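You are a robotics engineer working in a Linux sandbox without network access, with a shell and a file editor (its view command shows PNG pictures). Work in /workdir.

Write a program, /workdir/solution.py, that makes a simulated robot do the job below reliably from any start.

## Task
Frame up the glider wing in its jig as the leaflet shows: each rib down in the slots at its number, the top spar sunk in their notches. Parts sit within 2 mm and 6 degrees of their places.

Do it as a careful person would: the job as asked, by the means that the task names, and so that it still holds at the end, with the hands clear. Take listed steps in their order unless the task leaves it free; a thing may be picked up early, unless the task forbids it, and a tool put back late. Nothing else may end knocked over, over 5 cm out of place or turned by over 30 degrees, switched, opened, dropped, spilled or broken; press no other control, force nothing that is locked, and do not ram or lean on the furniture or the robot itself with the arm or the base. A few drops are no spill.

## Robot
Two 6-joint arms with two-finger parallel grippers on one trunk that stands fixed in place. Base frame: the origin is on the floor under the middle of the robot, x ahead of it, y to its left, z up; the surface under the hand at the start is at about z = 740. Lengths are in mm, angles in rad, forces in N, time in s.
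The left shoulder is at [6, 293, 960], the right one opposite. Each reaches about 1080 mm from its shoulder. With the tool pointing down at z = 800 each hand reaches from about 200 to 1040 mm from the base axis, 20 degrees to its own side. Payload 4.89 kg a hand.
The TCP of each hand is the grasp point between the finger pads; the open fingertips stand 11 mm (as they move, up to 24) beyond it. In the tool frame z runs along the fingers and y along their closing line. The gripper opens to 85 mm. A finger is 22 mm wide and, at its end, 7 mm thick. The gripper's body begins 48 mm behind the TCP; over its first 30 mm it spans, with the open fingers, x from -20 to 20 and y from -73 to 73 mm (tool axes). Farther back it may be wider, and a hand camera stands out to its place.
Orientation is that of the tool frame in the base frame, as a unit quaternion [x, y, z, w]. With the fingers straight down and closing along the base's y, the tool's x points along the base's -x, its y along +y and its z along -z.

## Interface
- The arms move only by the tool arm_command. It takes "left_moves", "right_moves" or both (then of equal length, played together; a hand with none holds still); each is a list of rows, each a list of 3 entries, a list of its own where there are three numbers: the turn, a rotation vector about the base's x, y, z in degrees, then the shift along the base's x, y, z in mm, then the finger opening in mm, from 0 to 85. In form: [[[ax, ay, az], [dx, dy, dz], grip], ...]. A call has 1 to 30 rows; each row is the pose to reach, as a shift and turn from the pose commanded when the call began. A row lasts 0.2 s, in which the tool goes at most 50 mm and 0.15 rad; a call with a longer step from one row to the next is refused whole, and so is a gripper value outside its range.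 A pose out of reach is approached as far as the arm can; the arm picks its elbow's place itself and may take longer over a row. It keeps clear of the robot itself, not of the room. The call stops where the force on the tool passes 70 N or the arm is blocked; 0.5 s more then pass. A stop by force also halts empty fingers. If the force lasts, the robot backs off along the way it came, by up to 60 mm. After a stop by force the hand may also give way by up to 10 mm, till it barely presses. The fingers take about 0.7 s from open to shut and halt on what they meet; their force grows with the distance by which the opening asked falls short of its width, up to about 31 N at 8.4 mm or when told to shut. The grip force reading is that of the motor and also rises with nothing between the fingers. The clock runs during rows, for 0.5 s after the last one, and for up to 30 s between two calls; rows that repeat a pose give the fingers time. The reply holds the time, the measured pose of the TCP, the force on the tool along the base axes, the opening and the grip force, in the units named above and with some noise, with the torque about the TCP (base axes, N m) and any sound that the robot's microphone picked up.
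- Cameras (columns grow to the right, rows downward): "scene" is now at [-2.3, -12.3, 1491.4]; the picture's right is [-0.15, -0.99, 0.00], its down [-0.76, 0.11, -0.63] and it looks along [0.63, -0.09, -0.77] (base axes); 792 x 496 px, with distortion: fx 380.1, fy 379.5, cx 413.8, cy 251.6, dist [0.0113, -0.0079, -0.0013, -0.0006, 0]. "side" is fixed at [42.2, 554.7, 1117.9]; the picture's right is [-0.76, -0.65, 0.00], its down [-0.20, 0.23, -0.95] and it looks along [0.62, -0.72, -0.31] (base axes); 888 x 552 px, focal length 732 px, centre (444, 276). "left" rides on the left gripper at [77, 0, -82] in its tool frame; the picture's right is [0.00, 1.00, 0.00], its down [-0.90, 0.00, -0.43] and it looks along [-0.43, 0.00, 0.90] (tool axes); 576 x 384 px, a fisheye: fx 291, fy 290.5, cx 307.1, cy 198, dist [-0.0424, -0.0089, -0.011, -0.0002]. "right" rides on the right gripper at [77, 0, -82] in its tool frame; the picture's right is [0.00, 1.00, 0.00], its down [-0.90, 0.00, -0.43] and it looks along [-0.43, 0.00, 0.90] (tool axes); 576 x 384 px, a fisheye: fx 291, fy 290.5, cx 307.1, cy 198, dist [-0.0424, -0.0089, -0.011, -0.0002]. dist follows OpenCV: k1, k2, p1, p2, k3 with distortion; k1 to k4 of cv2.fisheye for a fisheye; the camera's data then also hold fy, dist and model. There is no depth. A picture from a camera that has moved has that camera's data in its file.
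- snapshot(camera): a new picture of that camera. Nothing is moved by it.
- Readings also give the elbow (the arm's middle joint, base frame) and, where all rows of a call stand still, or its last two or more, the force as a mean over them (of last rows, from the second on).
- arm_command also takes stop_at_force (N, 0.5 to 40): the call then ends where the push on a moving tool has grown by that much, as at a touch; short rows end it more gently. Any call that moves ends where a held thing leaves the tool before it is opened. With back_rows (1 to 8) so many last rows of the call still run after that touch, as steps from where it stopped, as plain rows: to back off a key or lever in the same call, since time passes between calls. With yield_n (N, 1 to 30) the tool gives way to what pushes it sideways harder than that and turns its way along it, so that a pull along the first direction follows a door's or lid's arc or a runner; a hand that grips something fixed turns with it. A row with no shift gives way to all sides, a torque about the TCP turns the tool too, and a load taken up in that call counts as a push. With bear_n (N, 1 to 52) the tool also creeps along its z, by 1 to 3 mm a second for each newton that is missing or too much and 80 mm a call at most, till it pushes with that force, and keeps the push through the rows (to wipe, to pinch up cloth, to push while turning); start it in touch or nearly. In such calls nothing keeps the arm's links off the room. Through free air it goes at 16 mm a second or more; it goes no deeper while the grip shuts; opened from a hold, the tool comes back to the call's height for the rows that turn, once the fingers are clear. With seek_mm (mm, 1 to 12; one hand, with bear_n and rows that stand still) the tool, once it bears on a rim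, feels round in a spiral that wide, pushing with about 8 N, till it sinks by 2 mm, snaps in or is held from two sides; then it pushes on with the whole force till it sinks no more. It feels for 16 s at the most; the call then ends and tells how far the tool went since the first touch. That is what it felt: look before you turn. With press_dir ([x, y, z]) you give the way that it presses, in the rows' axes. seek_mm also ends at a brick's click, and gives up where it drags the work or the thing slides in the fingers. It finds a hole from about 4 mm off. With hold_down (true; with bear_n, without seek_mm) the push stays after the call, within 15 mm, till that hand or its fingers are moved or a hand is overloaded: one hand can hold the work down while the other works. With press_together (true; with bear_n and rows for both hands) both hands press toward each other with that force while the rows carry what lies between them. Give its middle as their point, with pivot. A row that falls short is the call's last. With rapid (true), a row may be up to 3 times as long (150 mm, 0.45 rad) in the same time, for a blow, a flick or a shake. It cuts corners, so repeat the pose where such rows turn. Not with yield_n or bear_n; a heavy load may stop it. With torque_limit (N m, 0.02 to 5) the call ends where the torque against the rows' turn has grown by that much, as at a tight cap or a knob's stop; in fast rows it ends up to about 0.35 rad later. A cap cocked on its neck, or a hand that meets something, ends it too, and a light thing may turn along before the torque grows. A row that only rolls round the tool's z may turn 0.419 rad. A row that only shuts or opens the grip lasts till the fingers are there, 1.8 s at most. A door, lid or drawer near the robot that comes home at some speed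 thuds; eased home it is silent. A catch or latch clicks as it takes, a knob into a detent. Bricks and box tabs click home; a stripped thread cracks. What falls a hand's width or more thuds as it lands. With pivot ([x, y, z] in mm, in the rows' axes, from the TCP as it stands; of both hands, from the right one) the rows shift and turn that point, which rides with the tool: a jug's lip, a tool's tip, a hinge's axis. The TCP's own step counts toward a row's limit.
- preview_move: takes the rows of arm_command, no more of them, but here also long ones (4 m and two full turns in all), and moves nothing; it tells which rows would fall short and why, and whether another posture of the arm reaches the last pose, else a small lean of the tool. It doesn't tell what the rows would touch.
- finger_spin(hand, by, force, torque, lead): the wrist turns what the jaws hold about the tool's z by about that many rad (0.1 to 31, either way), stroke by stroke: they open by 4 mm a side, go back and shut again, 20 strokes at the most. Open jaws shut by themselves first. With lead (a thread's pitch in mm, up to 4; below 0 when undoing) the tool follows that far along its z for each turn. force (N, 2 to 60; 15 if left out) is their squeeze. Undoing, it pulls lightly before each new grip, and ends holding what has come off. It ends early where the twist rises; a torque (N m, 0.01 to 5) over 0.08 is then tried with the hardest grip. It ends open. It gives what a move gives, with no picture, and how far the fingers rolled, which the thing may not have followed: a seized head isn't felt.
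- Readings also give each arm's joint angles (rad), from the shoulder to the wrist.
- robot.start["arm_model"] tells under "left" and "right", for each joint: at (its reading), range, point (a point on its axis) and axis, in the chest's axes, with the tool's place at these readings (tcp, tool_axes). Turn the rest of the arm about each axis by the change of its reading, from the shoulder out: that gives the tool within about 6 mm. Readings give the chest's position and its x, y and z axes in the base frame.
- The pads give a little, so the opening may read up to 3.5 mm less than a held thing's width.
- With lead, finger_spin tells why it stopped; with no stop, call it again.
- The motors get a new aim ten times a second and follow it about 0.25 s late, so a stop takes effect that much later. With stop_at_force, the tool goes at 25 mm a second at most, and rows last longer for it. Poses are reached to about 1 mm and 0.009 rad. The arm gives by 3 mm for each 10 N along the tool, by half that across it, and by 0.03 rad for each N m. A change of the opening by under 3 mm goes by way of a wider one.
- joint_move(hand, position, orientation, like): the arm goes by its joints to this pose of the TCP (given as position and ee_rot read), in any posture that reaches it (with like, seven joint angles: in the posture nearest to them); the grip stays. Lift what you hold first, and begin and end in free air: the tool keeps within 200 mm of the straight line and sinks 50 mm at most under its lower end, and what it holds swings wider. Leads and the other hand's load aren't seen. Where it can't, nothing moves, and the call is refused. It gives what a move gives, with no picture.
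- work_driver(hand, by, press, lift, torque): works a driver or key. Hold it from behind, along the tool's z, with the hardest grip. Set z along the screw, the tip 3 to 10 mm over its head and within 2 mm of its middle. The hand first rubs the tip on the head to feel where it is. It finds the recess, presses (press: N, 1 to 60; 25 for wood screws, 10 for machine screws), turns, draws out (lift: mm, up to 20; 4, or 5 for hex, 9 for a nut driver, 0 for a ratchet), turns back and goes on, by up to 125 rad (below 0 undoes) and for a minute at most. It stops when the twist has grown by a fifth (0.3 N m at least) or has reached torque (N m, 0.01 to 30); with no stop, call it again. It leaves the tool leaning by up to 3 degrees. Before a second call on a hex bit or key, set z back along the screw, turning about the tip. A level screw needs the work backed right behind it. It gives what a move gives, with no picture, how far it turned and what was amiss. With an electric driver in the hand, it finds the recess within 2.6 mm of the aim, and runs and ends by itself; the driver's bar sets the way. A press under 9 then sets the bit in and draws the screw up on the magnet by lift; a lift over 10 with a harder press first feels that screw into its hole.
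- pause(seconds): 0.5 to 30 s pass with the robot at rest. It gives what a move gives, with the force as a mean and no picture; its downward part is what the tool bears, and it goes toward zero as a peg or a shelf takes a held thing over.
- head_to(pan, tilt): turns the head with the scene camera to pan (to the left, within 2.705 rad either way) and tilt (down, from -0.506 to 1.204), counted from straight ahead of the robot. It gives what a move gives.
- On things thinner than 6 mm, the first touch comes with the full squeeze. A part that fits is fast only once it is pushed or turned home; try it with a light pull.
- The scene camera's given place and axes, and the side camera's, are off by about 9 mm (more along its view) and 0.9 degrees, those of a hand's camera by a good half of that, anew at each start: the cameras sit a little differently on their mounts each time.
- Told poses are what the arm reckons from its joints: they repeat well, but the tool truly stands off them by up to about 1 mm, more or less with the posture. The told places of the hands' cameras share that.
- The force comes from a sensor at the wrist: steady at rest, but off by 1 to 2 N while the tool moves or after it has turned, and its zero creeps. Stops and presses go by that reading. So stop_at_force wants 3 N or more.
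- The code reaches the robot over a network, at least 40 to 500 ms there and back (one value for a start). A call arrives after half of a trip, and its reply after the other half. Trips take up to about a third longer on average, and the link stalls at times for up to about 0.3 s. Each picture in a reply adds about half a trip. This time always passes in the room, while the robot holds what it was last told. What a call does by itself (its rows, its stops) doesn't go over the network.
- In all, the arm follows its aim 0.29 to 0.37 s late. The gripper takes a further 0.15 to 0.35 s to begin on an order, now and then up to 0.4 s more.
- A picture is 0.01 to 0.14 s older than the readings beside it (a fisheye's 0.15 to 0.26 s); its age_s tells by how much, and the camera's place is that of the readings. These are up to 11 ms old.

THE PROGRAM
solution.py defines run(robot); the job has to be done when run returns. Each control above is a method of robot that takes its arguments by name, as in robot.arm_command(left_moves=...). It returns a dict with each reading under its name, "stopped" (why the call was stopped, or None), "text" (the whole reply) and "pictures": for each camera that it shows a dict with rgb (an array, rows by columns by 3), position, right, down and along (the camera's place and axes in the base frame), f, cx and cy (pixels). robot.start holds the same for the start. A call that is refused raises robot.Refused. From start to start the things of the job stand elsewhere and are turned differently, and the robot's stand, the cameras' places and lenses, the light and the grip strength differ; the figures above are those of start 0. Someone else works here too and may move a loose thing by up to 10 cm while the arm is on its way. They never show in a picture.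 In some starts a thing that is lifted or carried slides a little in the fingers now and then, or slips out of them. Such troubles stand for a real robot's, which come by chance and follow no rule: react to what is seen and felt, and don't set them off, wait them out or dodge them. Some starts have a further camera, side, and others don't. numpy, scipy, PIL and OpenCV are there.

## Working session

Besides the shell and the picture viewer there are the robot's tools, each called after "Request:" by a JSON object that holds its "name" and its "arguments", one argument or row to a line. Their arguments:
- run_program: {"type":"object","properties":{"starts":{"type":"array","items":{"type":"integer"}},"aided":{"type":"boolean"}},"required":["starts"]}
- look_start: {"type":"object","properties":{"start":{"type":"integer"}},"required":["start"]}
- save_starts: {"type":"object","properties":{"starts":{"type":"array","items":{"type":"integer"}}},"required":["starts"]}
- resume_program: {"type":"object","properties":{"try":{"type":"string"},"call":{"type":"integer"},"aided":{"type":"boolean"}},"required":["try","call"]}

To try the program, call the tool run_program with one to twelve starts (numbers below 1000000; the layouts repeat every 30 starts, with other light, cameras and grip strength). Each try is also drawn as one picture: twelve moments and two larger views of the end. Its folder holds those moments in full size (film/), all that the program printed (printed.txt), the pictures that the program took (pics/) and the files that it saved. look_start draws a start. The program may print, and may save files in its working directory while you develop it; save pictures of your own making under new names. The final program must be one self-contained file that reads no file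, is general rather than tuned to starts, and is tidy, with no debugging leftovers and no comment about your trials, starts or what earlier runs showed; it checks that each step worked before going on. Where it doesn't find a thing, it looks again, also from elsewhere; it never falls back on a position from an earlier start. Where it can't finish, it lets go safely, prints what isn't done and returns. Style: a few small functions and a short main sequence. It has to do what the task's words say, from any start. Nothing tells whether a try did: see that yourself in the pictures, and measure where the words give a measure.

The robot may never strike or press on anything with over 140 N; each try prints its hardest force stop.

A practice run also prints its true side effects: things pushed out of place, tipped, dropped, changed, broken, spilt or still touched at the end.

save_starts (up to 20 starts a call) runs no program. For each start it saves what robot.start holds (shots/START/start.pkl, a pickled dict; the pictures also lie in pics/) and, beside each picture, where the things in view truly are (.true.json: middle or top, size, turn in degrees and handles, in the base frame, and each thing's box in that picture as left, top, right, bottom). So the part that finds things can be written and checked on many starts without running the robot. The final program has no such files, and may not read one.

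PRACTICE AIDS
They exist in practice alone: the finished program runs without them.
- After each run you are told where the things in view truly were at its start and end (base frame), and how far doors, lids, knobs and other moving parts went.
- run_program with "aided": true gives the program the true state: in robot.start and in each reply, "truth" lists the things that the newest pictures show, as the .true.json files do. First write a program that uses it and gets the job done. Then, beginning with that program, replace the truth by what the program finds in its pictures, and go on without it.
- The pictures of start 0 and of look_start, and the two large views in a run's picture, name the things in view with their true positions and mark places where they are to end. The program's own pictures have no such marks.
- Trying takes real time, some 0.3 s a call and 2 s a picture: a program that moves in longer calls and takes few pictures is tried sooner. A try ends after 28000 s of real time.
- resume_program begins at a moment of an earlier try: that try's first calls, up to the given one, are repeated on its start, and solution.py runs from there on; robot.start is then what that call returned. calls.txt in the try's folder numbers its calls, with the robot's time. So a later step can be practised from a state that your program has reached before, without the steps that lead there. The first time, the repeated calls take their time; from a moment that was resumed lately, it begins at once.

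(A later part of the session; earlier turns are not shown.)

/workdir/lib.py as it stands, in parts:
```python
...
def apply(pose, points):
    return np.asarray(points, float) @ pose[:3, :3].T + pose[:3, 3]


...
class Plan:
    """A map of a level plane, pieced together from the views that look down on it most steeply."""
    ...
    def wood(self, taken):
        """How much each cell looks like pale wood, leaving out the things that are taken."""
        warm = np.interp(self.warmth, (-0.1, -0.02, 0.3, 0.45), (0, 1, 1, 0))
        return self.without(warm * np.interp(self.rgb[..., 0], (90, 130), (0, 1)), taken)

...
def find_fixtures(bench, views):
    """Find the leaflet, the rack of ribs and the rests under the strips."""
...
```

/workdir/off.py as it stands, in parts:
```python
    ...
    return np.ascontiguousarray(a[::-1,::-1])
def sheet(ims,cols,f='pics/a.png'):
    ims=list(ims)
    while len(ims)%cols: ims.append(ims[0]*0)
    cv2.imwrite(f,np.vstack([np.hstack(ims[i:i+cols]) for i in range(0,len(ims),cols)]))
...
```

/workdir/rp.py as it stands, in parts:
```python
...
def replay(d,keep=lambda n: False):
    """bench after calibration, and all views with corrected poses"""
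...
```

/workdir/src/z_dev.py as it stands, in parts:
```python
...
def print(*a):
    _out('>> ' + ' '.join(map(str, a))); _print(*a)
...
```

```bash
cd /workdir && cat runs/014_start69/notes.txt | cut -c1-220 | head -70; cat rp.py sh.py q.py t10.py t12.py ed.py
```

```text
12 jig right 5 [593.5 -89.6 761.6 0.0 0.0 -0.0] [1.1 5.6 -0.2 -0.4 0.5 0.3]
23 jig left 5 [594.3 -90.5 760.6 -0.1 -0.1 -0.1] [2.5 5.6 -11.2 -0.5 0.2 0.2]
36 stand 0.77 0.10 0.11
36 stand 0.58 0.12 0.12
36 fixtures 0.49 [32.4 -261.8 -9.4 -0.0] [32.3 245.3 -8.2 0.1] [145.0 -95.0 -20.0 0.0]
36 bottom spar 0.75 @[625.9 171.4 756.7] h0 r0 err[-0.1 0.4 1.7] y0 t0
36 top spar 0.27 @[616.9 -81.1 768.2] h100 r-0 err[-9.1 -224.1 13.2] y0 t0
36 trailing edge 0.30 @[681.8 -187.3 760.3] h-179 r165 err[55.8 -393.3 4.3] y10 t0
36 leading edge 0.34 @[680.2 -187.9 769.2] h-179 r-90 err[54.2 -296.9 10.2] y0 t0
41 rack 
[[0.56 0.21 0.24 0.71 0.26 0.24]
 [0.67 0.21 0.21 0.32 0.19 0.59]
 [0.31 0.47 0.17 0.32 0.21 0.68]
 [0.31 0.65 0.18 0.27 0.46 0.34]
 [0.31 0.32 0.49 0.28 0.65 0.34]
 [0.29 0.34 0.72 0.29 0.27 0.36]]
41 rib 1 0.71 @[641.4 -352.0 756.1] h90 r-0 err[-0.6 -0.0 1.1] y0 t0
41 rib 2 0.67 @[545.3 -351.9 755.9] h90 r-0 err[-0.7 0.1 0.9] y0 t0
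41 rib 3 0.68 @[705.4 -352.0 756.3] h90 r-0 err[-0.6 -0.0 1.3] y0 t0
41 rib 4 0.65 @[577.3 -351.9 755.9] h90 r-0 err[-0.7 0.1 0.9] y0 t0
41 rib 5 0.65 @[673.4 -352.0 756.2] h90 r-0 err[-0.6 -0.0 1.2] y0 t0
41 rib 6 0.72 @[609.4 -352.0 756.1] h90 r-0 err[-0.6 0.0 1.1] y0 t0
54 stand 0.87 0.15 0.11 0.86
54 stand 0.63 0.12 0.11 0.64
54 fixtures 0.49 [32.2 -261.8 -9.0 -0.0] [32.3 245.3 -8.2 0.1] [145.0 -95.0 -20.0 0.0]
54 guess 0.30 @[679.3 -190.9 764.4] h179 r0 err[53.3 -299.9 5.4] y0 t0
54 guess 0.29 @[708.4 -72.0 763.5] h-90 r-0 err[82.4 -181.0 4.5] y0 t0
54 guess 0.27 @[713.3 -265.2 761.7] h90 r-0 err[87.3 -374.2 2.7] y0 t0
54 guess 0.26 @[680.3 6.4 769.7] h-1 r-90 err[54.3 -102.6 10.7] y0 t0
54 guess 0.24 @[576.5 8.1 773.0] h-180 r153 err[-49.5 -100.9 14.0] y0 t0
54 guess 0.23 @[699.1 -108.3 766.5] h-81 r0 err[73.1 -217.3 7.5] y0 t0
54 guess 0.22 @[578.1 -187.8 777.8] h178 r153 err[-47.9 -296.8 18.8] y0 t0
54 guess 0.14 @[682.1 -206.6 754.9] h-88 r153 err[56.1 -315.6 -4.1] y0 t0
58 confirm leading edge 0.25 @[733.7 -191.0 763.9] h-1 r-90 err[107.7 -300.0 4.9] y0 t0
62 confirm leading edge 0.19 @[706.3 -49.2 764.9] h89 r-102 err[80.3 -158.2 5.9] y0 t0
66 confirm leading edge 0.16 @[713.1 -199.2 756.3] h90 r153 err[87.1 -308.2 -2.7] y0 t0
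79 stand 0.93 0.45 0.11 0.90
79 stand 0.64 0.13 0.19 0.61
79 fixtures 0.34 [32.4 -262.0 -9.7 0.0] [32.2 245.0 -8.3 -0.0] [151.0 -95.0 -20.0 0.0]
79 guess 0.27 @[602.5 47.4 776.2] h-1 r-0 err[-23.5 -61.6 17.2] y0 t0
79 guess 0.25 @[626.5 9.1 773.6] h0 r-90 err[0.5 -99.9 14.6] y0 t0
79 guess 0.21 @[590.3 -190.6 777.8] h-178 r153 err[-35.7 -299.6 18.8] y0 t0
79 guess 0.16 @[663.5 9.9 762.5] h180 r153 err[37.5 -99.1 3.5] y0 t0
83 confirm leading edge 0.30 @[612.5 47.2 778.8] h-0 r0 err[-13.5 -61.8 19.8] y0 t0
87 confirm leading edge 0.22 @[616.3 10.2 769.3] h1 r-90 err[-9.7 -98.8 10.3] y0 t0
99 stand 0.88 0.18 0.12 0.87
99 stand 0.69 0.12 0.15 0.68
99 fixtures 0.49 [32.5 -262.0 -9.8 0.1] [32.1 245.1 -8.4 0.0] [145.0 -95.0 -20.0 0.0]
99 guess 0.29 @[681.6 -188.3 766.9] h180 r-90 err[55.6 -297.3 7.9] y0 t0
99 guess 0.23 @[618.0 8.3 771.9] h180 r153 err[-8.0 -100.7 12.9] y0 t0
99 guess 0.22 @[719.1 9.2 760.9] h179 r-90 err[93.1 -99.8 1.9] y0 t0
99 guess 0.21 @[530.5 -187.3 778.7] h180 r-90 err[-95.5 -296.3 19.7] y0 t0
103 confirm leading edge 0.28 @[680.1 -187.7 770.4] h179 r-0 err[54.1 -296.7 11.4] y0 t0
>> leading edge: it is not to be seen
>> Not done: the leading edge could not be fitted.
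>> cpu 128 calls 105 pics 49
from off import *
import lib
def _fmt(x):
    if isinstance(x, np.ndarray): return '[' + ' '.join(f'{v:.1f}' for v in x.ravel()) + ']'
    return f'{x:.2f}' if isinstance(x, (float, np.floating)) else str(x)
lib.note=lambda *a,**k: None
def replay(d,keep=lambda n: False):
    """bench after calibration, and all views with corrected poses"""
    d='runs/'+d.replace('_','_start'); log,V=load(d,lambda n: n<50 or keep(n))
    b=Bench(type('R',(),{'start':log[0][2]}))
    for l in open(d+'/notes.txt'):
        if ' jig ' in l and '[' in l:
            J,E=[from_vector(np.array(x.split(']')[0].split(),float)) for x in l.split('[')[1:3]]
            arm=b.left if 'left' in l else b.right
            if arm is b.right: b.jig=levelled(J)
            arm.frame,arm.mount_error=b.jig@inv(J),E; n0=int(l.split()[0])
    b.fixtures=[(JIG,b.jig)]
    for v in V:
        arm=getattr(b,v.side); setE(v,arm.mount_error); v.pose=arm.frame@v.pose
    b.first_views=[v for v in V if v.n>n0][:6]
    return b,V,log
def truth_of(views,part):
    key='rib' if part.is_rib else 'spar' if 'spar' in part.name else part.name
    return [t for v in views for t in v.truth if key in t['name']]
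def desc(part,score,pose,views):
    c=apply(pose,part.middle); T=truth_of(views,part)
    e=min((c-t['centre'] for t in T),key=norm) if T else np.full(3,999.)
    return f"{'TRUE ' if norm(e)<5 else 'false'} {score:.2f} @{_fmt(c)} h{heading(pose):.0f} r{roll_of(pose):.0f}"+(f" e{_fmt(e)}" if norm(e)<40 else '')
from off import *
ims=[]
for arg in sys.argv[1:]:
    d,ns=arg.split(':'); ns=list(map(int,ns.split(',')))
    for n,kind,part,pose,views,others in noted('runs/'+d.replace('_','_start'),lambda n,ns=list(ns): n in ns):
        if n in ns:
            ns.remove(n)
            for v in views:
                a=crop(v,part,pose,others,(430,340)); cv2.putText(a,f'{d} {n} {kind} {part.name} {support([v],part.shape,pose,others):.2f}',(4,14),0,0.45,(0,0,255),1); ims.append(a)
sheet(ims,min(4,len(ims)))
from off import *
log=pickle.load(open('runs/'+sys.argv[1].replace('_','_start')+'/log.pkl','rb'))
for n in range(int(sys.argv[2]),int(sys.argv[3])+1):
    name,kw,r=log[n]
    if name=='snapshot': print(n,name,kw); continue
    side='left' if 'left_moves' in kw else 'right'
    print(n,name,side,len(kw.get(side+'_moves',[])),'t',r.get('t'),'L',r['left_position'],'R',r['right_position'],'F',r['left_force'],r['right_force'],'w',r['right_gripper_width'],r['stopped'])
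    if len(sys.argv)>4: print('    ',r['left_joint angles'],r['right_joint angles'],r['left_elbow'],r['right_elbow'])
from rp import *
for d in sys.argv[1:]:
    b,V,log=replay(d); views=b.first_views; t=time.time(); find_fixtures(b,views)
    print(d,[round(support(views,s,p),2) for s,p in b.fixtures[1:]], to_vector(inv(b.jig)@b.fixtures[1][1])[:3])
    P=b.parts
    for part in (P[1],P[9],P[2],P[0]):
        F=list(on_table(b,part,views)); s,part.pose=best(F)
        print('  ',part.name,desc(part,s,part.pose,views),'| others',' '.join(desc(part,*f,views)[:10] for f in F if f[0]!=s))
from rp import *
# re-run the close-look identification on noted confirms
for arg in sys.argv[1:]:
    d,ns=arg.split(':'); ns=list(map(int,ns.split(',')))
    b,V,log=replay(d); del V,log
    for n,kind,part,pose,views,others in noted('runs/'+d.replace('_','_start'),lambda n:n in ns):
        if kind!='confirm': continue
        b.fixtures=others; t=time.time()
        frame = pose @ inv(part.rolled(roll_of(pose)))
        s,p=best([refit(b, part, views, pose, 10), identify(b, part, views, frame)]); s2,p2=untwist(b,part,views,s,p)
        print(d,n,part.name,desc(part,s,p,views),'->',desc(part,s2,p2,views),[round(float(support([v],part.shape,p2,others)),2) for v in views],round(time.time()-t,1))
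def sub(f,a,b):
    import glob
    f=glob.glob('/workdir/src/'+f+'*')[0]; s=open(f).read(); assert a in s,a; open(f,'w').write(s.replace(a,b))
def between(f,a,b,new):
    import glob
    f=glob.glob('/workdir/src/'+f+'*')[0]; s=open(f).read(); i=s.index(a); j=s.index(b,i) if b else len(s); open(f,'w').write(s[:i]+new+s[j:])
```

```bash
cd /workdir && ls runs/014_start69 runs/014_start69/film; df -h . | tail -1; du -sh runs
```

```text
runs/014_start69:
calls.txt
film
film.png
log.pkl
notes.pkl
notes.txt
pics
printed.txt
solution.py

runs/014_start69/film:
00_0s.png
01_13s.png
02_33s.png
03_47s.png
04_62s.png
05_73s.png
06_131s.png
07_181s.png
08_203s.png
09_228s.png
10_282s.png
11_318s.png
/dev/vda        252G  6.2G   75G   8% /
4.7G	runs
```

```bash
cd /workdir && cat off.py lib.py; cat > t15.py <<'E'
from rp import *
b,V,log=replay(sys.argv[1]); views=b.first_views; find_fixtures(b,views)
plan = Plan(views, apply(b.table, (0, 0, 16)), 360, 480, 1.5)
w=plan.wood([])
a=np.hstack([plan.rgb[...,::-1], np.dstack([w*255]*3), np.dstack([np.interp(plan.warmth,(-.3,.3),(0,255))]*3)])
cv2.imwrite('pics/a.png',a)
E
OMP_NUM_THREADS=1 python3 t15.py 014_69
```

```text
import os,pickle,time,glob,sys
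src=''.join(open(f).read() for f in sorted(glob.glob('src/[a-y]_*.py')))
if src!=open('lib.py').read(): open('lib.py','w').write(src)
from lib import *
np.set_printoptions(suppress=True,precision=2,linewidth=170)
def load(d,keep=None):
    log=pickle.load(open(d+'/log.pkl','rb')); V=[]; last=log[0][2]; truth={}
    for n,(name,kw,r) in enumerate(log):
        if 'right_position' in r: last=r
        if name=='snapshot' and kw['camera'] in('left','right') and (keep is None or keep(n)):
            s=kw['camera']; v=View(r['pictures'][s]); v.side=s; v.n=n; v.width=last[s+'_gripper_width']; v.truth=r.get('truth',[])
            v.tool=shift(*last[s+'_position'])@turn(*Rotation.from_quat(last[s+'_ee_rot']).as_rotvec(degrees=True)); V.append(v); setE(v,np.eye(4))
    return log,V
MOUNT=shift(77,0,-82); MOUNT[:3,:3]=Rotation.from_matrix(np.c_[[0,1,0],[-.903,0,-.4293],[-.4293,0,.903]]).as_matrix()
def setE(v,E): v.pose=v.told@E; v.hand=gripper_shape(round(v.width)),inv(MOUNT@E)
def overlay(v,items,others=(),sc=2,gam=0.8):
    a=cv2.resize(np.uint8(255*(v.rgb[...,::-1]/255)**gam),None,fx=sc,fy=sc,interpolation=cv2.INTER_CUBIC)
    for k,(sh,p) in enumerate(items):
        for o in outlines([v],sh,p,[*others,*items[:k],*items[k+1:]]):
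            o.match(p,2.5); h=o.trust*np.exp(-o.misses(p)**2)
            for u,g in zip(v.project(apply(p,o.points)),h): cv2.circle(a,tuple(int(round(x)) for x in (u+0.5)*sc-0.5),1,(0,255,0) if g>0.5 else (255,0,255),-1)
    return np.ascontiguousarray(a[::-1,::-1])
def sheet(ims,cols,f='pics/a.png'):
    ims=list(ims)
    while len(ims)%cols: ims.append(ims[0]*0)
    cv2.imwrite(f,np.vstack([np.hstack(ims[i:i+cols]) for i in range(0,len(ims),cols)]))
def noted(d,keep=None):
    """yield (n,kind,part,pose,views,others) of a run's notes"""
    log,V=load(d,keep and (lambda n: any(keep(n+k) for k in range(8)))); P={p.name:p for p in wing_parts()}
    for n,kind,name,pose,vs,parts,fx in pickle.load(open(d+'/notes.pkl','rb')):
        if keep and not keep(n): continue
        views=[]
        for told,p,h in vs:
            v=[v for v in V if v.n<=n and np.allclose(v.told,told)][-1]; v.pose=p; v.hand=v.hand[0],h; views.append(v)
        others=list(zip((JIG,RACK,RESTS,LEAFLET),fx))+[(P[k].shape,p) for k,p in parts if k!=name and p is not None]
        if kind in('watch','seated'): others.append((views[0].hand[0],views[0].pose@views[0].hand[1]))
        yield n,kind,P[name],pose,views,others
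def crop(v,part,pose,others,size=(570,400)):
    u=v.project(apply(pose,part.shape.points)); u=u[v.covers(u)]
    if not len(u): return np.zeros((size[1],size[0],3),np.uint8)
    lo,hi=u.min(0)-25,u.max(0)+25; sc=min(4,*(np.array(size)/(hi-lo)))
    a=overlay(v,[(part.shape,pose)],others,sc=sc)[::-1,::-1]
    return cv2.getRectSubPix(np.ascontiguousarray(a),size,tuple(map(float,((lo+hi)/2*sc).round()+.5)))[::-1,::-1].copy()
"""Frame up the glider wing: leading edge, bottom spar, trailing edge, ribs 1 to 6, top spar.

The right hand does the work; the left hand's camera watches each part over the jig.
Things are located by fitting the edges of solid models to the hands' pictures.
Poses are 4 x 4 matrices, lengths are in mm and angles in degrees.
"""
from collections import namedtuple
from functools import cache
from itertools import product

import cv2
import numpy as np
from numpy.linalg import inv, norm
from scipy import ndimage
from scipy.optimize import least_squares, linear_sum_assignment
from scipy.spatial import ConvexHull
from scipy.spatial.transform import Rotation

TABLE_Z = 740.0


class Trouble(Exception):
    """A step did not work."""


# ---------------------------------------------------------------- poses

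def shift(x=0.0, y=0.0, z=0.0):
    pose = np.eye(4)
    pose[:3, 3] = x, y, z
    return pose


def turn(x=0.0, y=0.0, z=0.0):
    pose = np.eye(4)
    pose[:3, :3] = cv2.Rodrigues(np.radians([x, y, z]))[0]
    return pose


def from_vector(vector):
    return shift(*vector[:3]) @ turn(*vector[3:])


def to_vector(pose):
    return np.r_[pose[:3, 3], Rotation.from_matrix(pose[:3, :3]).as_rotvec(degrees=True)]


def apply(pose, points):
    return np.asarray(points, float) @ pose[:3, :3].T + pose[:3, 3]


def offset(pose, origin):
    """Shift and turn, in base axes, that lead from origin to pose."""
    return np.r_[pose[:3, 3] - origin[:3, 3], to_vector(pose @ inv(origin))[3:]]


def heading(pose):
    return np.degrees(np.arctan2(pose[1, 0], pose[0, 0]))


def roll_of(pose):
    return np.degrees(np.arctan2(pose[2, 1], pose[2, 2]))


def levelled(pose):
    return shift(*pose[:3, 3]) @ turn(z=heading(pose))


def unit(vectors):
    return vectors / (norm(vectors, axis=-1, keepdims=True) + 1e-12)


def best(scored):
    return max(scored, key=lambda item: item[0])


DOWN = turn(y=180)


# ---------------------------------------------------------------- solid models

# Rough colours of faces that look up and of faces that look sideways.
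MAT = ((60, 100, 82), (60, 100, 82))
PAPER = ((215, 215, 215), (85, 70, 45))
SHIM = ((105, 108, 115), (42, 42, 44))
RED = ((195, 88, 58), (95, 38, 22))
BALSA = ((215, 198, 165), (112, 96, 70))
SPRUCE = ((205, 168, 110), (110, 85, 48))
PLY = ((190, 162, 122), (80, 64, 42))
BURNT = ((112, 88, 66), (65, 48, 35))
BLACK = ((35, 35, 35), (30, 30, 30))


class Shape:
    """A union of convex solids, each given as (colours, corners), with points along its edges."""

    def __init__(self, solids, spacing=3.0, flanks=None):
        self.solids = solids
        self.corners = np.concatenate([corners for _, corners in solids])
        hulls = [ConvexHull(corners) for _, corners in solids]
        self.planes = [np.unique(hull.equations.round(5) + 0.0, axis=0) for hull in hulls]
        self.paints = [np.array([flanks if flanks and abs(plane[1]) > 0.9 else colours for plane in planes])
                       for (colours, _), planes in zip(solids, self.planes)]
        self.bounds = np.c_[np.r_[np.eye(3), -np.eye(3)], np.r_[-self.corners.max(0), self.corners.min(0)]]
        samples = np.array([sample for hull in hulls for sample in edge_samples(hull, spacing)])
        points, tangents, first, second = samples.transpose(1, 0, 2)
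        outer, inner = self.distance(points + 0.05 * (first + second)) > 0, False
        for face, other in ((first, second), (second, first)):
            onward = 0.1 * unit(other - face * (face * other).sum(1, keepdims=True))
            outer &= self.distance(points + onward - 0.05 * face) > 0
            inner |= (self.distance(points + 0.1 * face + onward) < 0) & (self.distance(points + 0.1 * face - onward) > 0)
        self.points, self.tangents = points[outer | inner], tangents[outer | inner]

    def distance(self, points):
        """A lower bound of each point's distance from the shape, negative inside."""
        return np.min([(planes[:, :3] @ points.T + planes[:, 3:]).max(0) for planes in self.planes], axis=0)


def edge_samples(hull, spacing):
    """Yield point, direction and the two faces' normals along the edges of a convex solid."""
    normals = hull.equations[:, :3]
    for a, neighbours in enumerate(hull.neighbors):
        for b in neighbours:
            if a < b and normals[a] @ normals[b] < 0.99999:
                start, end = hull.points[np.intersect1d(hull.simplices[a], hull.simplices[b])]
                length = norm(end - start)
                count = max(round(length / spacing), min(int(length / 1.7), 4))
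                for share in np.arange(1, count + 1) / (count + 1):
                    yield start + share * (end - start), (end - start) / length, normals[a], normals[b]


def box(xs, ys, zs):
    return np.array([[x, y, z] for x in xs for y in ys for z in zs], float)


def red_block(x, y, half_x, half_y, top, angle=0.0):
    corners = np.r_[box((-half_x, half_x), (-half_y, half_y), (-8, top - 1.5)),
                    box((1.5 - half_x, half_x - 1.5), (1.5 - half_y, half_y - 1.5), (top,))]
    return RED, apply(shift(x, y) @ turn(z=angle), corners)


# The jig's frame: origin in the middle of the spar's bed, x to the trailing edge, y to rib 1.
STATIONS = 125.0 - 50.0 * np.arange(6)
TAPER = 0.18
SWEEP = np.degrees(np.arctan(TAPER))
BED_HEIGHT = 20.0


def jig_shape():
    solids = [(PAPER, box((-64.6, 128.4), (-151.5, 151.5), (-BED_HEIGHT, -8)))]
    solids += [(SHIM, box((-47, 88.5 + TAPER * y), (y - 7, y + 7), (-8, 0))) for y in STATIONS]
    for y in (-100, 100):
        solids += [red_block(x, y, 3, 7, top) for x, top in ((-47.5, 7), (-27.5, 7), (-6.5, 5), (6.5, 5))]
        solids += [red_block(x + TAPER * y, y, 3, 7, 5, -SWEEP) for x in (62, 88.9)]
        solids += [red_block(x, 1.3875 * y, half, 3.25, top)
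                   for x, half, top in ((-37.5, 7.5, 7), (0, 4, 5), (75.5 + 0.247 * y, 11, 5))]
    return Shape(solids)


def fingertip(opening):
    """How far the fingertips stand beyond the TCP."""
    return np.sqrt(57.15 ** 2 - (opening / 2 - 4.9) ** 2) - 32.7


@cache
def gripper_shape(opening):
    half, tip = opening / 2, fingertip(opening)
    linkage = [(half + 1, tip - 37), (half + 13, tip - 37), (half + 31, tip - 47), (69, -72), (69, -92), (6, -80)]
    finger = [box((-11, 11), (half, half + 7.5), (tip - 38, tip)),
              box((-8, 8), (half + 7, half + 14), (tip - 38, tip - 6)),
              np.array([[x, y, z] for x in (-19.5, 19.5) for y, z in linkage])]
    body = [box((-40, 40), (-42, 42), (-240, -64)), box((40, 105), (-20, 20), (-135, -92))]
    return Shape([(BLACK, corners) for corners in finger + [c * [1, -1, 1] for c in finger] + body], spacing=5)


def prism(profile, xs):
    return np.array([[x, y, z] for x in xs for y, z in profile], float)


def slotted_strip(body, slot_end, slot_mouth):
    """Solids of a strip along x; its profile is given as (y, z) points."""
    (y0, z0), (y1, z1) = slot_end, slot_mouth
    solids = [prism([*body, slot_end, (y0, 0)], (-135, 135))]
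    for high, low in zip([135, *(STATIONS - 1.7)], [*(STATIONS + 1.7), -135]):
        solids.append(np.r_[prism([(y0, 0), (y1, 0), (y1, z1 - 1), (y0, z0 - 1)], (low, high)),
                            prism([slot_end, slot_mouth], (low + 1, high - 1))])
    return solids


def leading_edge_shape():
    nose = [(-5.6, 0), (-6.5, 4), (-5.1, 7), (-2.6, 10.1)]
    return Shape([(BALSA, corners) for corners in slotted_strip(nose, (1.7, 12.4), (6.6, 14.6))])


def trailing_edge_shape():
    solids = slotted_strip([(10, 0), (10, 2)], (-4.2, 6), (-10.1, 7.4))
    return Shape([(BALSA, apply(turn(z=SWEEP), c - np.outer(c[:, 0], [0, TAPER, 0]))) for c in solids])


NOSE_X = -35.7


def rib_shape(length):
    tail = NOSE_X + length
    back = [(tail * share, z) for share, z in ((0.2, 19.8), (0.4, 17.4), (0.7, 12.3), (1, 6))]
    outlines = ([(NOSE_X, 0), (NOSE_X, 12.7), (-24, 17.3), (-13, 20.2), (-3.3, 21), (-3.3, 0)],
                [(-3.3, 6.3), (-3.3, 15), (3.3, 15), (3.3, 6.3)], [(3.3, 0), (3.3, 21), *back, (tail, 0)])
    return Shape([(BURNT, prism(outline, (-1.5, 1.5))[:, [1, 0, 2]]) for outline in outlines], 2.0, flanks=BALSA)


JIG = jig_shape()
RESTS = Shape([(PLY, box((x - 6, x + 6), (-72, 72), (-12, 0))) for x in (-85, 85)]
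              + [(PLY, box((-79, 79), (-8, 8), (-12, -9)))])
RACK_SLOTS = np.arange(-80, 81, 32)
RACK = Shape([(PLY, box(xs, (-38, 38), (-10, 0))) for xs in zip([-98, *RACK_SLOTS + 1.9], [*RACK_SLOTS - 1.9, 98])]
             + [(BURNT, box((-98, 98), (-38, 38), (-10, -6)))])
LEAFLET = Shape([((PAPER[0], PAPER[0]), apply(turn(y=27), box((0, 2), (-210, 210), (0, 297))))], spacing=6)
SPAR = Shape([(SPRUCE, box((-135, 135), (-3, 3), (0, 6)))])


class Part:
    """A piece of the wing: x runs along it, y across its width, z up from its underside."""

    def __init__(self, name, shape, width, home, entry, tip_z, rolls):
        self.name, self.shape, self.width = name, shape, width
        self.home = home  # its place in the jig
        self.entry = entry  # how far over that place its guides begin
        self.tip_z = tip_z  # how far down on it the fingertips reach
        self.rolls = rolls  # the turns about its length in which it can lie
        self.is_rib = name.startswith("rib")
        self.length = np.ptp(shape.corners[:, 0])
        self.middle = (shape.corners.min(0) + shape.corners.max(0)) / 2
        self.pose = None
        self.missed = []  # the spots along it at which a grip has failed

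    def twist(self, angle):
        """A turn about the part's own length."""
        return shift(*self.middle) @ turn(x=angle) @ shift(*-self.middle)

    def rolled(self, roll):
        """The pose in which the part lies on the plane z = 0 with its middle over the origin."""
        corners = apply(turn(x=roll), self.shape.corners)
        low, high = corners.min(0), corners.max(0)
        return shift(*-(low + high)[:2] / 2, -low[2]) @ turn(x=roll)


def wing_parts():
    """The parts in the leaflet's order."""
    spanwise = turn(z=-90)
    return [Part("leading edge", leading_edge_shape(), 13, shift(-37.5) @ spanwise, 7, -2.5, (0, -90, 153)),
            Part("bottom spar", SPAR, 6, spanwise, 5, -2.5, (0,)),
            Part("trailing edge", trailing_edge_shape(), 19.7, shift(75.5) @ turn(z=-SWEEP) @ spanwise, 5, -4, (0, 165)),
            *[Part(f"rib {k + 1}", rib_shape(128.7 - 9 * k), 3, shift(0, y), 14.6, 8.5, (90, -90, 45, -45, 0))
              for k, y in enumerate(STATIONS)],
            Part("top spar", SPAR, 6, shift(z=15) @ spanwise, 6, -2.5, (0,))]


# ---------------------------------------------------------------- pictures

class View:
    """A picture with its camera."""

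    def __init__(self, picture):
        self.rgb = np.asarray(picture["rgb"], np.float32)
        self.light = 255 * (self.rgb / 255) ** 1.4
        self.focal = np.array([picture["f"], picture.get("fy", picture["f"])])
        self.centre = np.array([picture["cx"], picture["cy"]])
        self.fisheye = picture.get("model") == "fisheye"
        self.dist = np.asarray(picture.get("dist", np.zeros(4)))[:4 if self.fisheye else 2]
        self.told = shift(*picture["position"])
        self.told[:3, :3] = Rotation.from_matrix(np.c_[picture["right"], picture["down"], picture["along"]]).as_matrix()
        self.pose = self.told
        self.hand = None

    @property
    def eye(self):
        return self.pose[:3, 3]

    def stretch(self, radius):
        return np.polyval(np.r_[self.dist[::-1], 1], np.minimum(radius, 1.25) ** 2)

    def project(self, points):
        local = (points - self.eye) @ self.pose[:3, :3]
        across = np.hypot(local[..., 0], local[..., 1]) + 1e-9
        angle = np.arctan2(across, local[..., 2])
        radius = angle if self.fisheye else np.tan(np.minimum(angle, 1.4))
        return self.centre + self.focal * local[..., :2] * (radius * self.stretch(radius) / across)[..., None]

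    def scene(self, things):
        """The things together with the camera's own gripper."""
< truncated lines 334-959 >
...bench, frame)
    found = [refit(bench, part, views, guess, 30), identify(bench, part, views, frame)]
    score, pose = untwist(bench, part, views, *best(found))
    note('confirm', part.name, score, pose=pose, part=part, views=views)
    return 0 if mistaken(bench, part, views, score, pose) else score, pose


def guesses(bench, part):
    """Rounds of places to look for a part: where it was, then wherever fresh pictures of the table suggest."""
    yield [] if part.pose is None else [part.pose]
    for x, height in ((0, 320), (-90, 280), (40, 300)):
        views = sweep(bench, x, height)
        find_fixtures(bench, views)
        found = [*on_table(bench, part, views), *(on_table(bench, part, views, bench.first_views) if x == 0 else [])]
        if part.is_rib and bench.racks:
            found.append(best(in_rack(bench, part, views)))
        places = []
        for score, pose in sorted(found, key=lambda match: -match[0]):
            note('guess', score, pose=pose, part=part)
            if score > 0.25 and all(norm(apply(pose, part.middle) - apply(other, part.middle)) > 15 for other in places):
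                places.append(pose)
        yield places[:3]


def locate(bench, part):
    """Find the part; the longer the search has taken, the less clearly it needs to show."""
    found = [(0, None)]
    for needed, places in zip((0.55, 0.48, 0.42, 0.36), guesses(bench, part)):
        for place in places:
            if best(found)[0] < 0.6:
                found.append(confirm(bench, part, place))
        if best(found)[0] > needed:
            part.pose = best(found)[1]
            return
    part.pose = None
    raise Trouble("it is not to be seen")
# ---------------------------------------------------------------- picking up

# The tool's pose in the part's frame, the part's width there, the opening beforehand and the way from its middle.
Grip = namedtuple("Grip", "pose width opening along")


def grips(part, pose, rolls=(0, 90, -90, 180), leans=(0, -12, 12, -24, 24), near=0, within=0.45):
    """Ways to grip the part as it lies, best first: deep, wide open, upright and near the wanted spot."""
    def cost(choice):
        roll, lean, along, depth, slack = choice
        upright = abs(lean) / 4 + tilt(roll, lean) / 5 + 2 * bool(roll)
        return upright + abs(along - near) / 8 + 1.5 * depth - slack + 6 * sum(abs(along - x) < 25 for x in part.missed)

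    def tilt(roll, lean):
        return abs((lying_roll - roll + lean + 180) % 360 - 180)

    lying_roll, spots = roll_of(pose), [x for x in range(-120, 121, 10) if abs(x) <= within * part.length]
    for roll, lean, along, depth, slack in sorted(product(rolls, leans, spots, (-3, 0, 2.5), (12, 7, 4)), key=cost):
        if tilt(roll, lean) > 48:
            continue
        section = apply(turn(x=roll), part.shape.points[abs(part.shape.points[:, 0] - part.middle[0] - along) < 11])
        low, high = section.min(0), section.max(0)
        tip = part.tip_z + depth + 3 if not roll else low[2] + depth
        if tip < high[2] - 10 or tip <= low[2] + 0.5:
            width = high[1] - low[1]
            frame = turn(x=-roll) @ shift(part.middle[0] + along, low[1] + width / 2, tip) @ turn(x=lean)
            for end in (0, 180):
                yield Grip(frame @ turn(z=end) @ shift(z=fingertip(width)) @ DOWN, width, round(width + slack), along)


def feasible(bench, arm, part, pose, grip):
    """Whether the arm reaches this grip on the part at this pose, with room for its open fingers."""
    if not arm.reaches(pose @ grip.pose):
        return False
    points = apply(shift(z=3) @ pose @ grip.pose, gripper_shape(grip.opening).points)
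    return points[:, 2].min() > bench.table[2, 3] + 1.5 and distance(bench.things(part), points).min() > 1.5


def fitting_grips(bench, part):
    """The grips with which the right hand can put the part in its place."""
    home = bench.jig @ part.home
    return (grip for grip in grips(part, home, (0,), (0,), within=0.25) if feasible(bench, bench.right, part, home, grip))


def first_feasible(bench, arm, part, choices):
    return next((grip for grip in choices if feasible(bench, arm, part, part.pose, grip)), None)


def close_on(bench, arm, part, grip):
    """From just short of the grip, check that the part is still there, go in and close the fingers."""
    views, others = [arm.look()], bench.things(part) + [other.solid for other in bench.arms if other.load]
    across = np.abs(grip.pose[:3, :3])
    spread = np.r_[across @ (0.1, 1, 0.02), across @ (0.02, 0.02, 0.5)]
    pose = fit(views, part.shape, part.pose, others, (7, 5, 3, 2, 1.5), spread)
    note('pick', arm.side, support(views, part.shape, pose, others), 'grip', to_vector(grip.pose @ DOWN), grip.width, grip.opening, pose=pose, part=part, views=views)
    if support(views, part.shape, pose, others) < 0.25:
        raise Trouble("it has been moved")
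    part.pose, tool = pose, pose @ grip.pose
    arm.move(tool @ shift(z=-22), 15)
    arm.feel(tool @ shift(z=4 if abs(roll_of(pose)) > 45 else 0.5))
    depth = (inv(tool) @ arm.pose)[2, 3]
    if depth > -4:
        arm.grip(0)
        note('width', arm.width, offset(arm.pose, tool))
        if abs(arm.width - grip.width) < 0.3 * grip.width + 0.5:
            arm.load, arm.in_hand = part, inv(grip.pose @ shift(z=depth))
            return
        arm.grip(grip.opening)
    arm.move(tool @ shift(z=-40), 10)
    part.missed.append(grip.along)
    raise Trouble("the fingers did not get hold of it")


def pick(bench, arm, part, grip):
    bench.make_way(arm, part.pose @ grip.pose)
    arm.opening = grip.opening
    bench.travel(arm, part.pose @ grip.pose @ shift(z=-45))
    close_on(bench, arm, part, grip)
    arm.move(shift(z=35) @ arm.pose, 10)


def let_go(arm, retreat=35):
    part, arm.load = arm.load, None
    part.pose = arm.pose @ arm.in_hand
    arm.grip(arm.width + 8)
    arm.move(arm.pose @ shift(z=-retreat), retreat / 4)


def lay_out(bench, arm):
    """Put the held part down in the open in front of the jig, where both hands reach it."""
    part = arm.load
    tool = turn(z=90 if yaw_and_lean(arm.pose)[0] > 0 else -90) @ DOWN
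    corners = apply(tool @ arm.in_hand, part.shape.corners)
    tool = shift(*-corners.mean(0)[:2], -corners[:, 2].min()) @ tool
    tools = [bench.table @ shift(x, y) @ tool for x in (-103, -150, -200) for y in (70, -40)]
    tool = next((tool for tool in tools if bench.clear(arm, tool, 8)), tools[-1])
    bench.park(bench.left if arm is bench.right else bench.right)
    bench.travel(arm, shift(z=30) @ tool)
    arm.feel(shift(z=-5) @ tool, 4)
    let_go(arm)


def grip_beside(bench, part, held):
    """A grip for fitting the part that keeps clear of the fingers that hold it."""
    return next((grip for grip in fitting_grips(bench, part) if abs(grip.along - held.along) >= 30), None)


def hand_over(bench, part, held):
    """Pass a part that lay on its side or back from the left hand to the right, which grips it from above."""
    left, right = bench.arms
    grip, roll = grip_beside(bench, part, held), roll_of(DOWN @ left.in_hand)
    pose = shift(360 + abs(roll), -20, 1000) @ turn(z=-50 if roll > 0 else 130) @ turn(x=roll / 2) @ shift(*-part.middle)
    bench.travel(left, pose @ held.pose)
    note('present', roll, offset(left.pose @ left.in_hand, pose), left.read('joint angles'))
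    views, right.opening = [], 85
    for side in (-45, 45):
        bench.travel(right, pose @ grip.pose @ shift(0, side, -115))
        views.append(right.look())
    guesses = [left.pose @ left.in_hand @ part.twist(angle) for angle in (0, -20, 20)]
    score, part.pose = best(fit_sliding(views, part.shape, guess, [left.solid], 10, LOOSE) for guess in guesses)
    note('offered', score, to_vector(inv(guesses[0]) @ part.pose), pose=part.pose, part=part, views=views)
    right.opening = grip.opening + 8
    try:
        right.move(part.pose @ grip.pose @ shift(z=-45), 25)
        close_on(bench, right, part, grip._replace(opening=right.opening))
        note('taken', right.read('joint angles'), right.read('force'))
        let_go(left, 100)
    finally:
        right.move(right.pose @ shift(z=-80), 25)
    bench.park(left)


def take(bench, part):
    """Get the part into the right hand, held so that it can go into its place; or lay it out for that."""
    left, right = bench.arms
    if abs(roll_of(part.pose)) < 45:
        grip = first_feasible(bench, right, part, fitting_grips(bench, part))
        if grip:
            return pick(bench, right, part, grip)
    elif apply(part.pose, part.middle)[1] > bench.jig[1, 3] - 200:
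        sideways = grips(part, part.pose, (90, -90, 180), near=-25)
        grip = first_feasible(bench, left, part, (grip for grip in sideways if abs(grip.along) >= 20))
        if grip and grip_beside(bench, part, grip):
            pick(bench, left, part, grip)
            return hand_over(bench, part, grip)
    for arm in (right, left):
        grip = first_feasible(bench, arm, part, grips(part, part.pose))
        if grip:
            pick(bench, arm, part, grip)
            return lay_out(bench, arm)
    raise Trouble("neither hand can grip it where it lies")


# ---------------------------------------------------------------- fitting

def observe(bench, part):
    """Bring the left hand's camera to where it sees the part's place from the side."""
    frame = shift(*apply(bench.jig @ part.home, part.middle)) @ turn(z=-72 if part.is_rib else -30)
    bench.left.opening = 85
    bench.travel(bench.left, camera_at(frame @ shift(-260, 0, 170), -30))


def look_at_jig(bench, part):
    """Pictures from both hands, placed by the jig that they show, and the things around the part."""
    hand = bench.right
    views = [hand.look(), bench.left.look()]
    others = [*bench.things(part), hand.solid]
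    for view in views:
        in_jig = camera_in_jig(view, bench.jig, [*others, (part.shape, part.pose)])
        if in_jig is not None:
            view.pose = bench.jig @ in_jig
        else:
            note('no jig')
    return views, others


def watch(bench, part):
    """Measure where the held part is."""
    hand = bench.right
    hand.check_load()
    part.pose = hand.pose @ hand.in_hand
    views, others = look_at_jig(bench, part)
    tool = views[0].pose @ views[0].hand[1]
    score, part.pose = fit_sliding(views, part.shape, tool @ hand.in_hand, others, 16, (3, 0.4, 2, 0.02, 2, 0.15))
    note('watch', score, 'home', to_vector(inv(bench.jig @ part.home) @ part.pose), 'slid', to_vector(inv(tool @ hand.in_hand) @ part.pose), views=views, part=part, shown=part.pose)
    hand.in_hand = inv(tool) @ part.pose


def target(bench, part):
    """The part's place, allowing for where the parts that guide it have come to lie."""
    home = bench.jig @ part.home
    leading, spar, trailing = (other.pose @ inv(bench.jig @ other.home) for other in bench.parts[:3])
    if part is bench.parts[-1]:
        moved = to_vector(inv(home) @ spar @ home)
        return home @ shift(y=moved[1]) @ turn(z=moved[5])
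    if part.is_rib:
        nose, notch, tail = ((inv(home) @ moved @ home)[:3, 3] for moved in (leading, spar, trailing))
        slant = (tail[1] - nose[1]) / part.length
        return home @ shift(notch[0], nose[1] - NOSE_X * slant) @ turn(z=np.degrees(slant))
    return home


def misfit(part, place):
    """The farthest that an end of the part is from that of its place: along, across and up."""
    ends = part.middle + np.outer((-0.5, 0.5), (part.length, 0, 0))
    return np.abs(apply(inv(place) @ part.pose, ends) - ends).max(0)


def line_up(bench, part, place, tolerance):
    """Move the held part to a place in the air, by sight."""
    hand = bench.right
    for _ in range(5):
        if (misfit(part, place) < tolerance).all():
            return
        hand.feel(place @ inv(part.pose) @ hand.pose)
        watch(bench, part)


def lower(bench, part, place):
    """Lower the held part into its guides; a rib's nose is drawn into its slot on the way."""
    hand = bench.right
    poses, holding = [hand.pose], inv(part.pose) @ hand.pose
    for point in [(0.9, 0, 10.5), (-0.7, 0, 9), (-0.4, 0, -0.5)] if part.is_rib else [(0, 0, -0.5)]:
        poses += path(poses[-1], place @ shift(*point) @ holding, 2)
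    hand.follow(poses[1:], stop_at_force=8)
    note('force', hand.read('force'))
    watch(bench, part)


def insert(bench, part):
    """Carry the held part over its place, set it into its guides and let go."""
    hand, place = bench.right, target(bench, part)
    note('target', to_vector(inv(bench.jig @ part.home) @ place))
    if hand.pose[1, 3] < place[1, 3] - 100:
        observe(bench, part)
    bench.travel(hand, place @ shift(z=part.entry + 8 + part.length / 20) @ inv(hand.in_hand))
    observe(bench, part)
    watch(bench, part)
    over = place @ shift(0.9 * part.is_rib, 0, part.entry + 2.5)
    for _ in range(3):
        line_up(bench, part, over, (0.8, 0.7, 1.5))
        lower(bench, part, place)
        if misfit(part, place)[2] < 2.5:
            break
        hand.move(shift(z=over[2, 3] - part.pose[2, 3]) @ hand.pose, 5)
        watch(bench, part)
    else:
        lower(bench, part, place)
    if part is bench.parts[-1]:
        line_up(bench, part, place @ shift(z=0.5), (0.7, 1.5, 2))
    let_go(hand)


def in_place(bench, part):
    return part.pose is not None and abs(roll_of(part.pose)) < 6 and misfit(part, bench.jig @ part.home).max() < 1.6


def seated(bench, part):
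    """Look whether the part that was just let go sits in its place."""
    home = bench.jig @ part.home
    views, others = look_at_jig(bench, part)
    poses = [fit(views, part.shape, guess, others, spread=(1, 1, 1, 0.1, 0.5, 0.3)) for guess in (home, part.pose)]
    score, part.pose = best((support(views, part.shape, pose, others), pose) for pose in poses)
    note('seated', score, to_vector(inv(home) @ part.pose), misfit(part, home), views=views, part=part, pose=part.pose)
    return score > 0.4 and in_place(bench, part)


def install(bench, part):
    for _ in range(7):
        try:
            bench.check_loads()
            for arm in bench.arms:
                if arm.load:
                    lay_out(bench, arm)
            locate(bench, part)
            if in_place(bench, part):
                return
            take(bench, part)
            if bench.right.load:
                insert(bench, part)
                if seated(bench, part):
                    return
        except Trouble as trouble:
            print(f"{part.name}: {trouble}")
            if 'to be seen' in str(trouble): break
    raise Trouble(f"the {part.name} could not be fitted")


def run(robot):
    bench = Bench(robot)
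    try:
        find_jig(bench)
        survey(bench)
        for part in bench.parts:
            install(bench, part)
    except Trouble as trouble:
        print(f"Not done: {trouble}.")
    bench.park(bench.left)
    bench.park(bench.right)[ WARN:0@2.953] global loadsave.cpp:1063 imwrite_ Unsupported depth image for selected encoder is fallbacked to CV_8U.
```

View /workdir/pics/a.png

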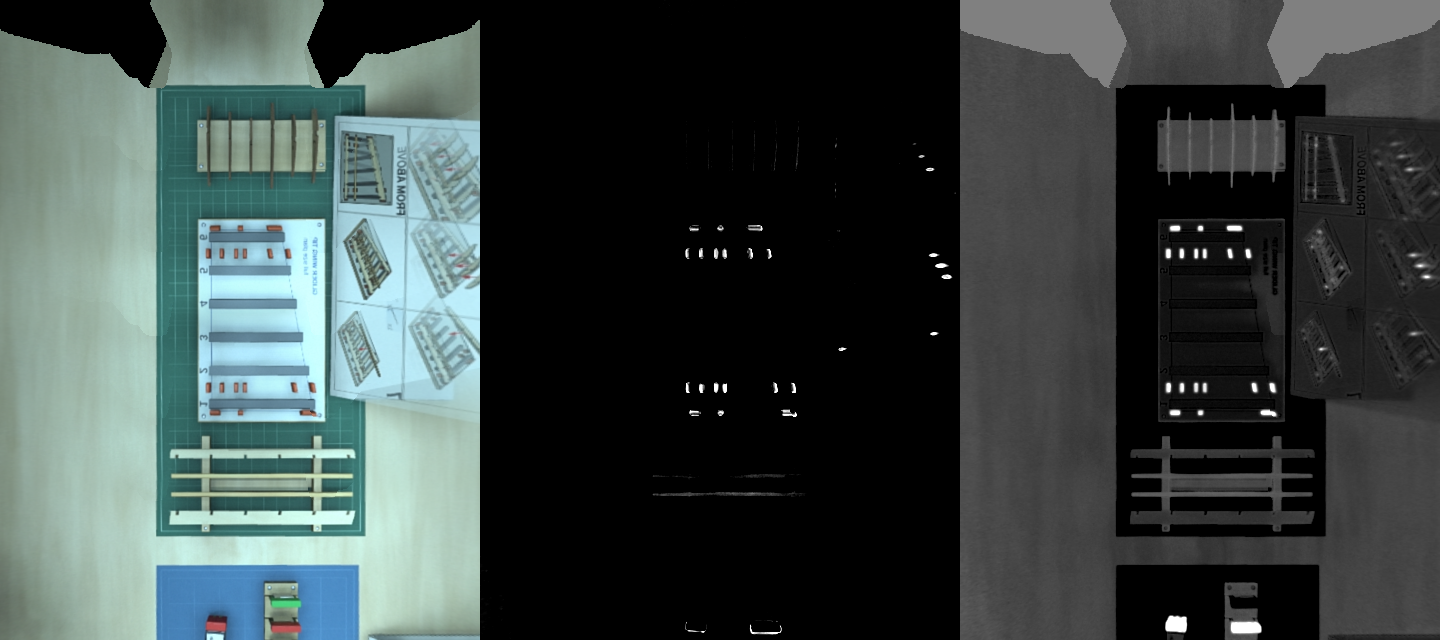

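```bash
cd /workdir && cat > t16.py <<'E'
from rp import *
for d in sorted(glob.glob('runs/01[34]_start*')):
    d=d[5:].replace('start','')
    try: b,V,log=replay(d)
    except Exception as e: print(d,e); continue
    out=[]
    for side in ('right','left'):
        vs=[v for v in V if v.side==side][:5]
        c=np.array([np.median(Plan([v],apply(b.jig,(30,0,-8)),80,140,4).rgb.reshape(-1,3),axis=0) for v in vs[:1]])
        pl=Plan(vs,apply(b.jig,(30,0,-8)),80,140,4); c2=np.percentile(pl.rgb.reshape(-1,3),70,axis=0)
        out+= [c[0].round(),c2.round()]
    vs=b.first_views
    pl=Plan(vs,apply(b.jig,(30,0,-8)),80,140,4); c2=np.percentile(pl.rgb.reshape(-1,3),70,axis=0)
    m=np.median(Plan(vs,apply(b.table,(-95,0,0)),20,140,4).rgb.reshape(-1,3),axis=0)
    t=np.median(Plan(vs,apply(b.table,(-195,0,0)),20,140,4).rgb.reshape(-1,3),axis=0)
    print(d,*out,'| sweep',c2.round(),'mat',(m*215/c2).round(),'table',(t*215/c2).round())
E
OMP_NUM_THREADS=1 python3 t16.py
```

```text
013_60 [177. 170. 159.] [216. 208. 200.] [160. 156. 143.] [171. 170. 162.] | sweep [229. 222. 215.] mat [ 74. 109.  94.] table [223. 200. 170.]
013_61 [174. 172. 161.] [204. 203. 191.] [194. 193. 193.] [215. 216. 215.] | sweep [217. 217. 206.] mat [ 77. 114.  97.] table [220. 200. 170.]
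013_62 [193. 193. 175.] [226. 228. 208.] [193. 189. 174.] [206. 204. 189.] | sweep [235. 237. 222.] mat [ 74. 111.  93.] table [220. 199. 165.]
013_65 [164. 169. 167.] [179. 186. 184.] [149. 149. 145.] [168. 170. 165.] | sweep [195. 202. 201.] mat [ 73. 109.  94.] table [224. 199. 169.]
013_66 [163. 161. 158.] [193. 191. 189.] [195. 189. 185.] [220. 215. 212.] | sweep [228. 226. 224.] mat [ 70. 105.  91.] table [212. 189. 162.]
013_72 [228. 218. 213.] [232. 224. 220.] [192. 188. 186.] [208. 207. 205.] | sweep [237. 229. 225.] mat [ 76. 113.  98.] table [218. 198. 170.]
013_73 [173. 179. 183.] [187. 197. 201.] [167. 175. 178.] [178. 189. 193.] | sweep [211. 221. 225.] mat [ 72. 109.  96.] table [218. 195. 167.]
013_74 [164. 161. 158.] [184. 182. 178.] [175. 170. 167.] [203. 199. 197.] | sweep [203. 201. 198.] mat [ 71. 107.  93.] table [221. 197. 169.]
013_77 [209. 199. 181.] [234. 225. 209.] [216. 203. 187.] [237. 229. 216.] | sweep [249. 244. 234.] mat [ 80. 115.  97.] table [219. 201. 169.]
013_82 [242. 233. 219.] [250. 245. 234.] [137. 136. 130.] [146. 148. 142.] | sweep [252. 250. 242.] mat [ 83. 118.  99.] table [217. 206. 176.]
013_86 [241. 249. 248.] [253. 254. 254.] [205. 190. 177.] [225. 212. 199.] | sweep [254. 254. 254.] mat [ 90. 138. 120.] table [215. 215. 208.]
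013_89 [240. 249. 248.] [252. 254. 254.] [195. 195. 183.] [227. 229. 217.] | sweep [249. 253. 253.] mat [ 81. 125. 109.] table [219. 212. 187.]
014_61 [174. 172. 161.] [204. 203. 191.] [196. 195. 194.] [214. 215. 215.] | sweep [217. 217. 205.] mat [ 77. 114.  97.] table [220. 200. 171.]
014_63 [203. 213. 220.] [234. 246. 252.] [173. 176. 177.] [200. 206. 208.] | sweep [239. 248. 251.] mat [ 75. 114. 103.] table [224. 205. 179.]
014_64 [156. 154. 151.] [166. 166. 163.] [150. 146. 139.] [181. 179. 171.] | sweep [199. 200. 198.] mat [ 70. 106.  91.] table [214. 191. 161.]
014_66 [163. 161. 158.] [194. 192. 190.] [195. 190. 186.] [221. 216. 212.] | sweep [229. 228. 225.] mat [ 71. 105.  92.] table [213. 189. 162.]
014_69 [140. 181. 197.] [158. 207. 226.] [178. 176. 165.] [198. 199. 187.] | sweep [175. 229. 246.] mat [ 66. 104.  92.] table [205. 183. 160.]
014_70 [195. 195. 188.] [211. 213. 206.] [164. 163. 156.] [204. 203. 197.] | sweep [218. 221. 215.] mat [ 73. 108.  94.] table [216. 193. 164.]
014_74 [165. 161. 158.] [182. 180. 177.] [190. 183. 180.] [215. 211. 208.] | sweep [208. 206. 203.] mat [ 71. 106.  92.] table [218. 195. 166.]
014_89 [238. 248. 247.] [252. 254. 254.] [194. 193. 182.] [228. 229. 217.] | sweep [249. 253. 253.] mat [ 81. 125. 109.] table [219. 213. 188.]
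```

Request:
{"name": "save_starts", "arguments": {
  "starts": [1000,1001,1002,1003,1004,1005,1006,1007,1008,1009,1010,1011,1012,1013,1014,1015,1016,1017,1018,1019]
}}

```text
shots/1000: start.pkl, pics/000_scene.true.json, pics/000_right.true.json, pics/000_left.true.json, pics/000_side.true.json
shots/1001: start.pkl, pics/000_scene.true.json, pics/000_right.true.json, pics/000_left.true.json, pics/000_side.true.json
shots/1002: start.pkl, pics/000_scene.true.json, pics/000_right.true.json, pics/000_left.true.json, pics/000_side.true.json
shots/1003: start.pkl, pics/000_scene.true.json, pics/000_right.true.json, pics/000_left.true.json, pics/000_side.true.json
shots/1004: start.pkl, pics/000_scene.true.json, pics/000_right.true.json, pics/000_left.true.json, pics/000_side.true.json
shots/1005: start.pkl, pics/000_scene.true.json, pics/000_right.true.json, pics/000_left.true.json, pics/000_side.true.json
shots/1006: start.pkl, pics/000_scene.true.json, pics/000_right.true.json, pics/000_left.true.json, pics/000_side.true.json
shots/1007: start.pkl, pics/000_scene.true.json, pics/000_right.true.json, pics/000_left.true.json, pics/000_side.true.json
shots/1008: start.pkl, pics/000_scene.true.json, pics/000_right.true.json, pics/000_left.true.json, pics/000_side.true.json
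shots/1009: start.pkl, pics/000_scene.true.json, pics/000_right.true.json, pics/000_left.true.json, pics/000_side.true.json
shots/1010: start.pkl, pics/000_scene.true.json, pics/000_right.true.json, pics/000_left.true.json, pics/000_side.true.json
shots/1011: start.pkl, pics/000_scene.true.json, pics/000_right.true.json, pics/000_left.true.json, pics/000_side.true.json
shots/1012: start.pkl, pics/000_scene.true.json, pics/000_right.true.json, pics/000_left.true.json, pics/000_side.true.json
shots/1013: start.pkl, pics/000_scene.true.json, pics/000_right.true.json, pics/000_left.true.json, pics/000_side.true.json
shots/1014: start.pkl, pics/000_scene.true.json, pics/000_right.true.json, pics/000_left.true.json, pics/000_side.true.json
shots/1015: start.pkl, pics/000_scene.true.json, pics/000_right.true.json, pics/000_left.true.json, pics/000_side.true.json
shots/1016: start.pkl, pics/000_scene.true.json, pics/000_right.true.json, pics/000_left.true.json, pics/000_side.true.json
shots/1017: start.pkl, pics/000_scene.true.json, pics/000_right.true.json, pics/000_left.true.json, pics/000_side.true.json
shots/1018: start.pkl, pics/000_scene.true.json, pics/000_right.true.json, pics/000_left.true.json, pics/000_side.true.json
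shots/1019: start.pkl, pics/000_scene.true.json, pics/000_right.true.json, pics/000_left.true.json, pics/000_side.true.json
```

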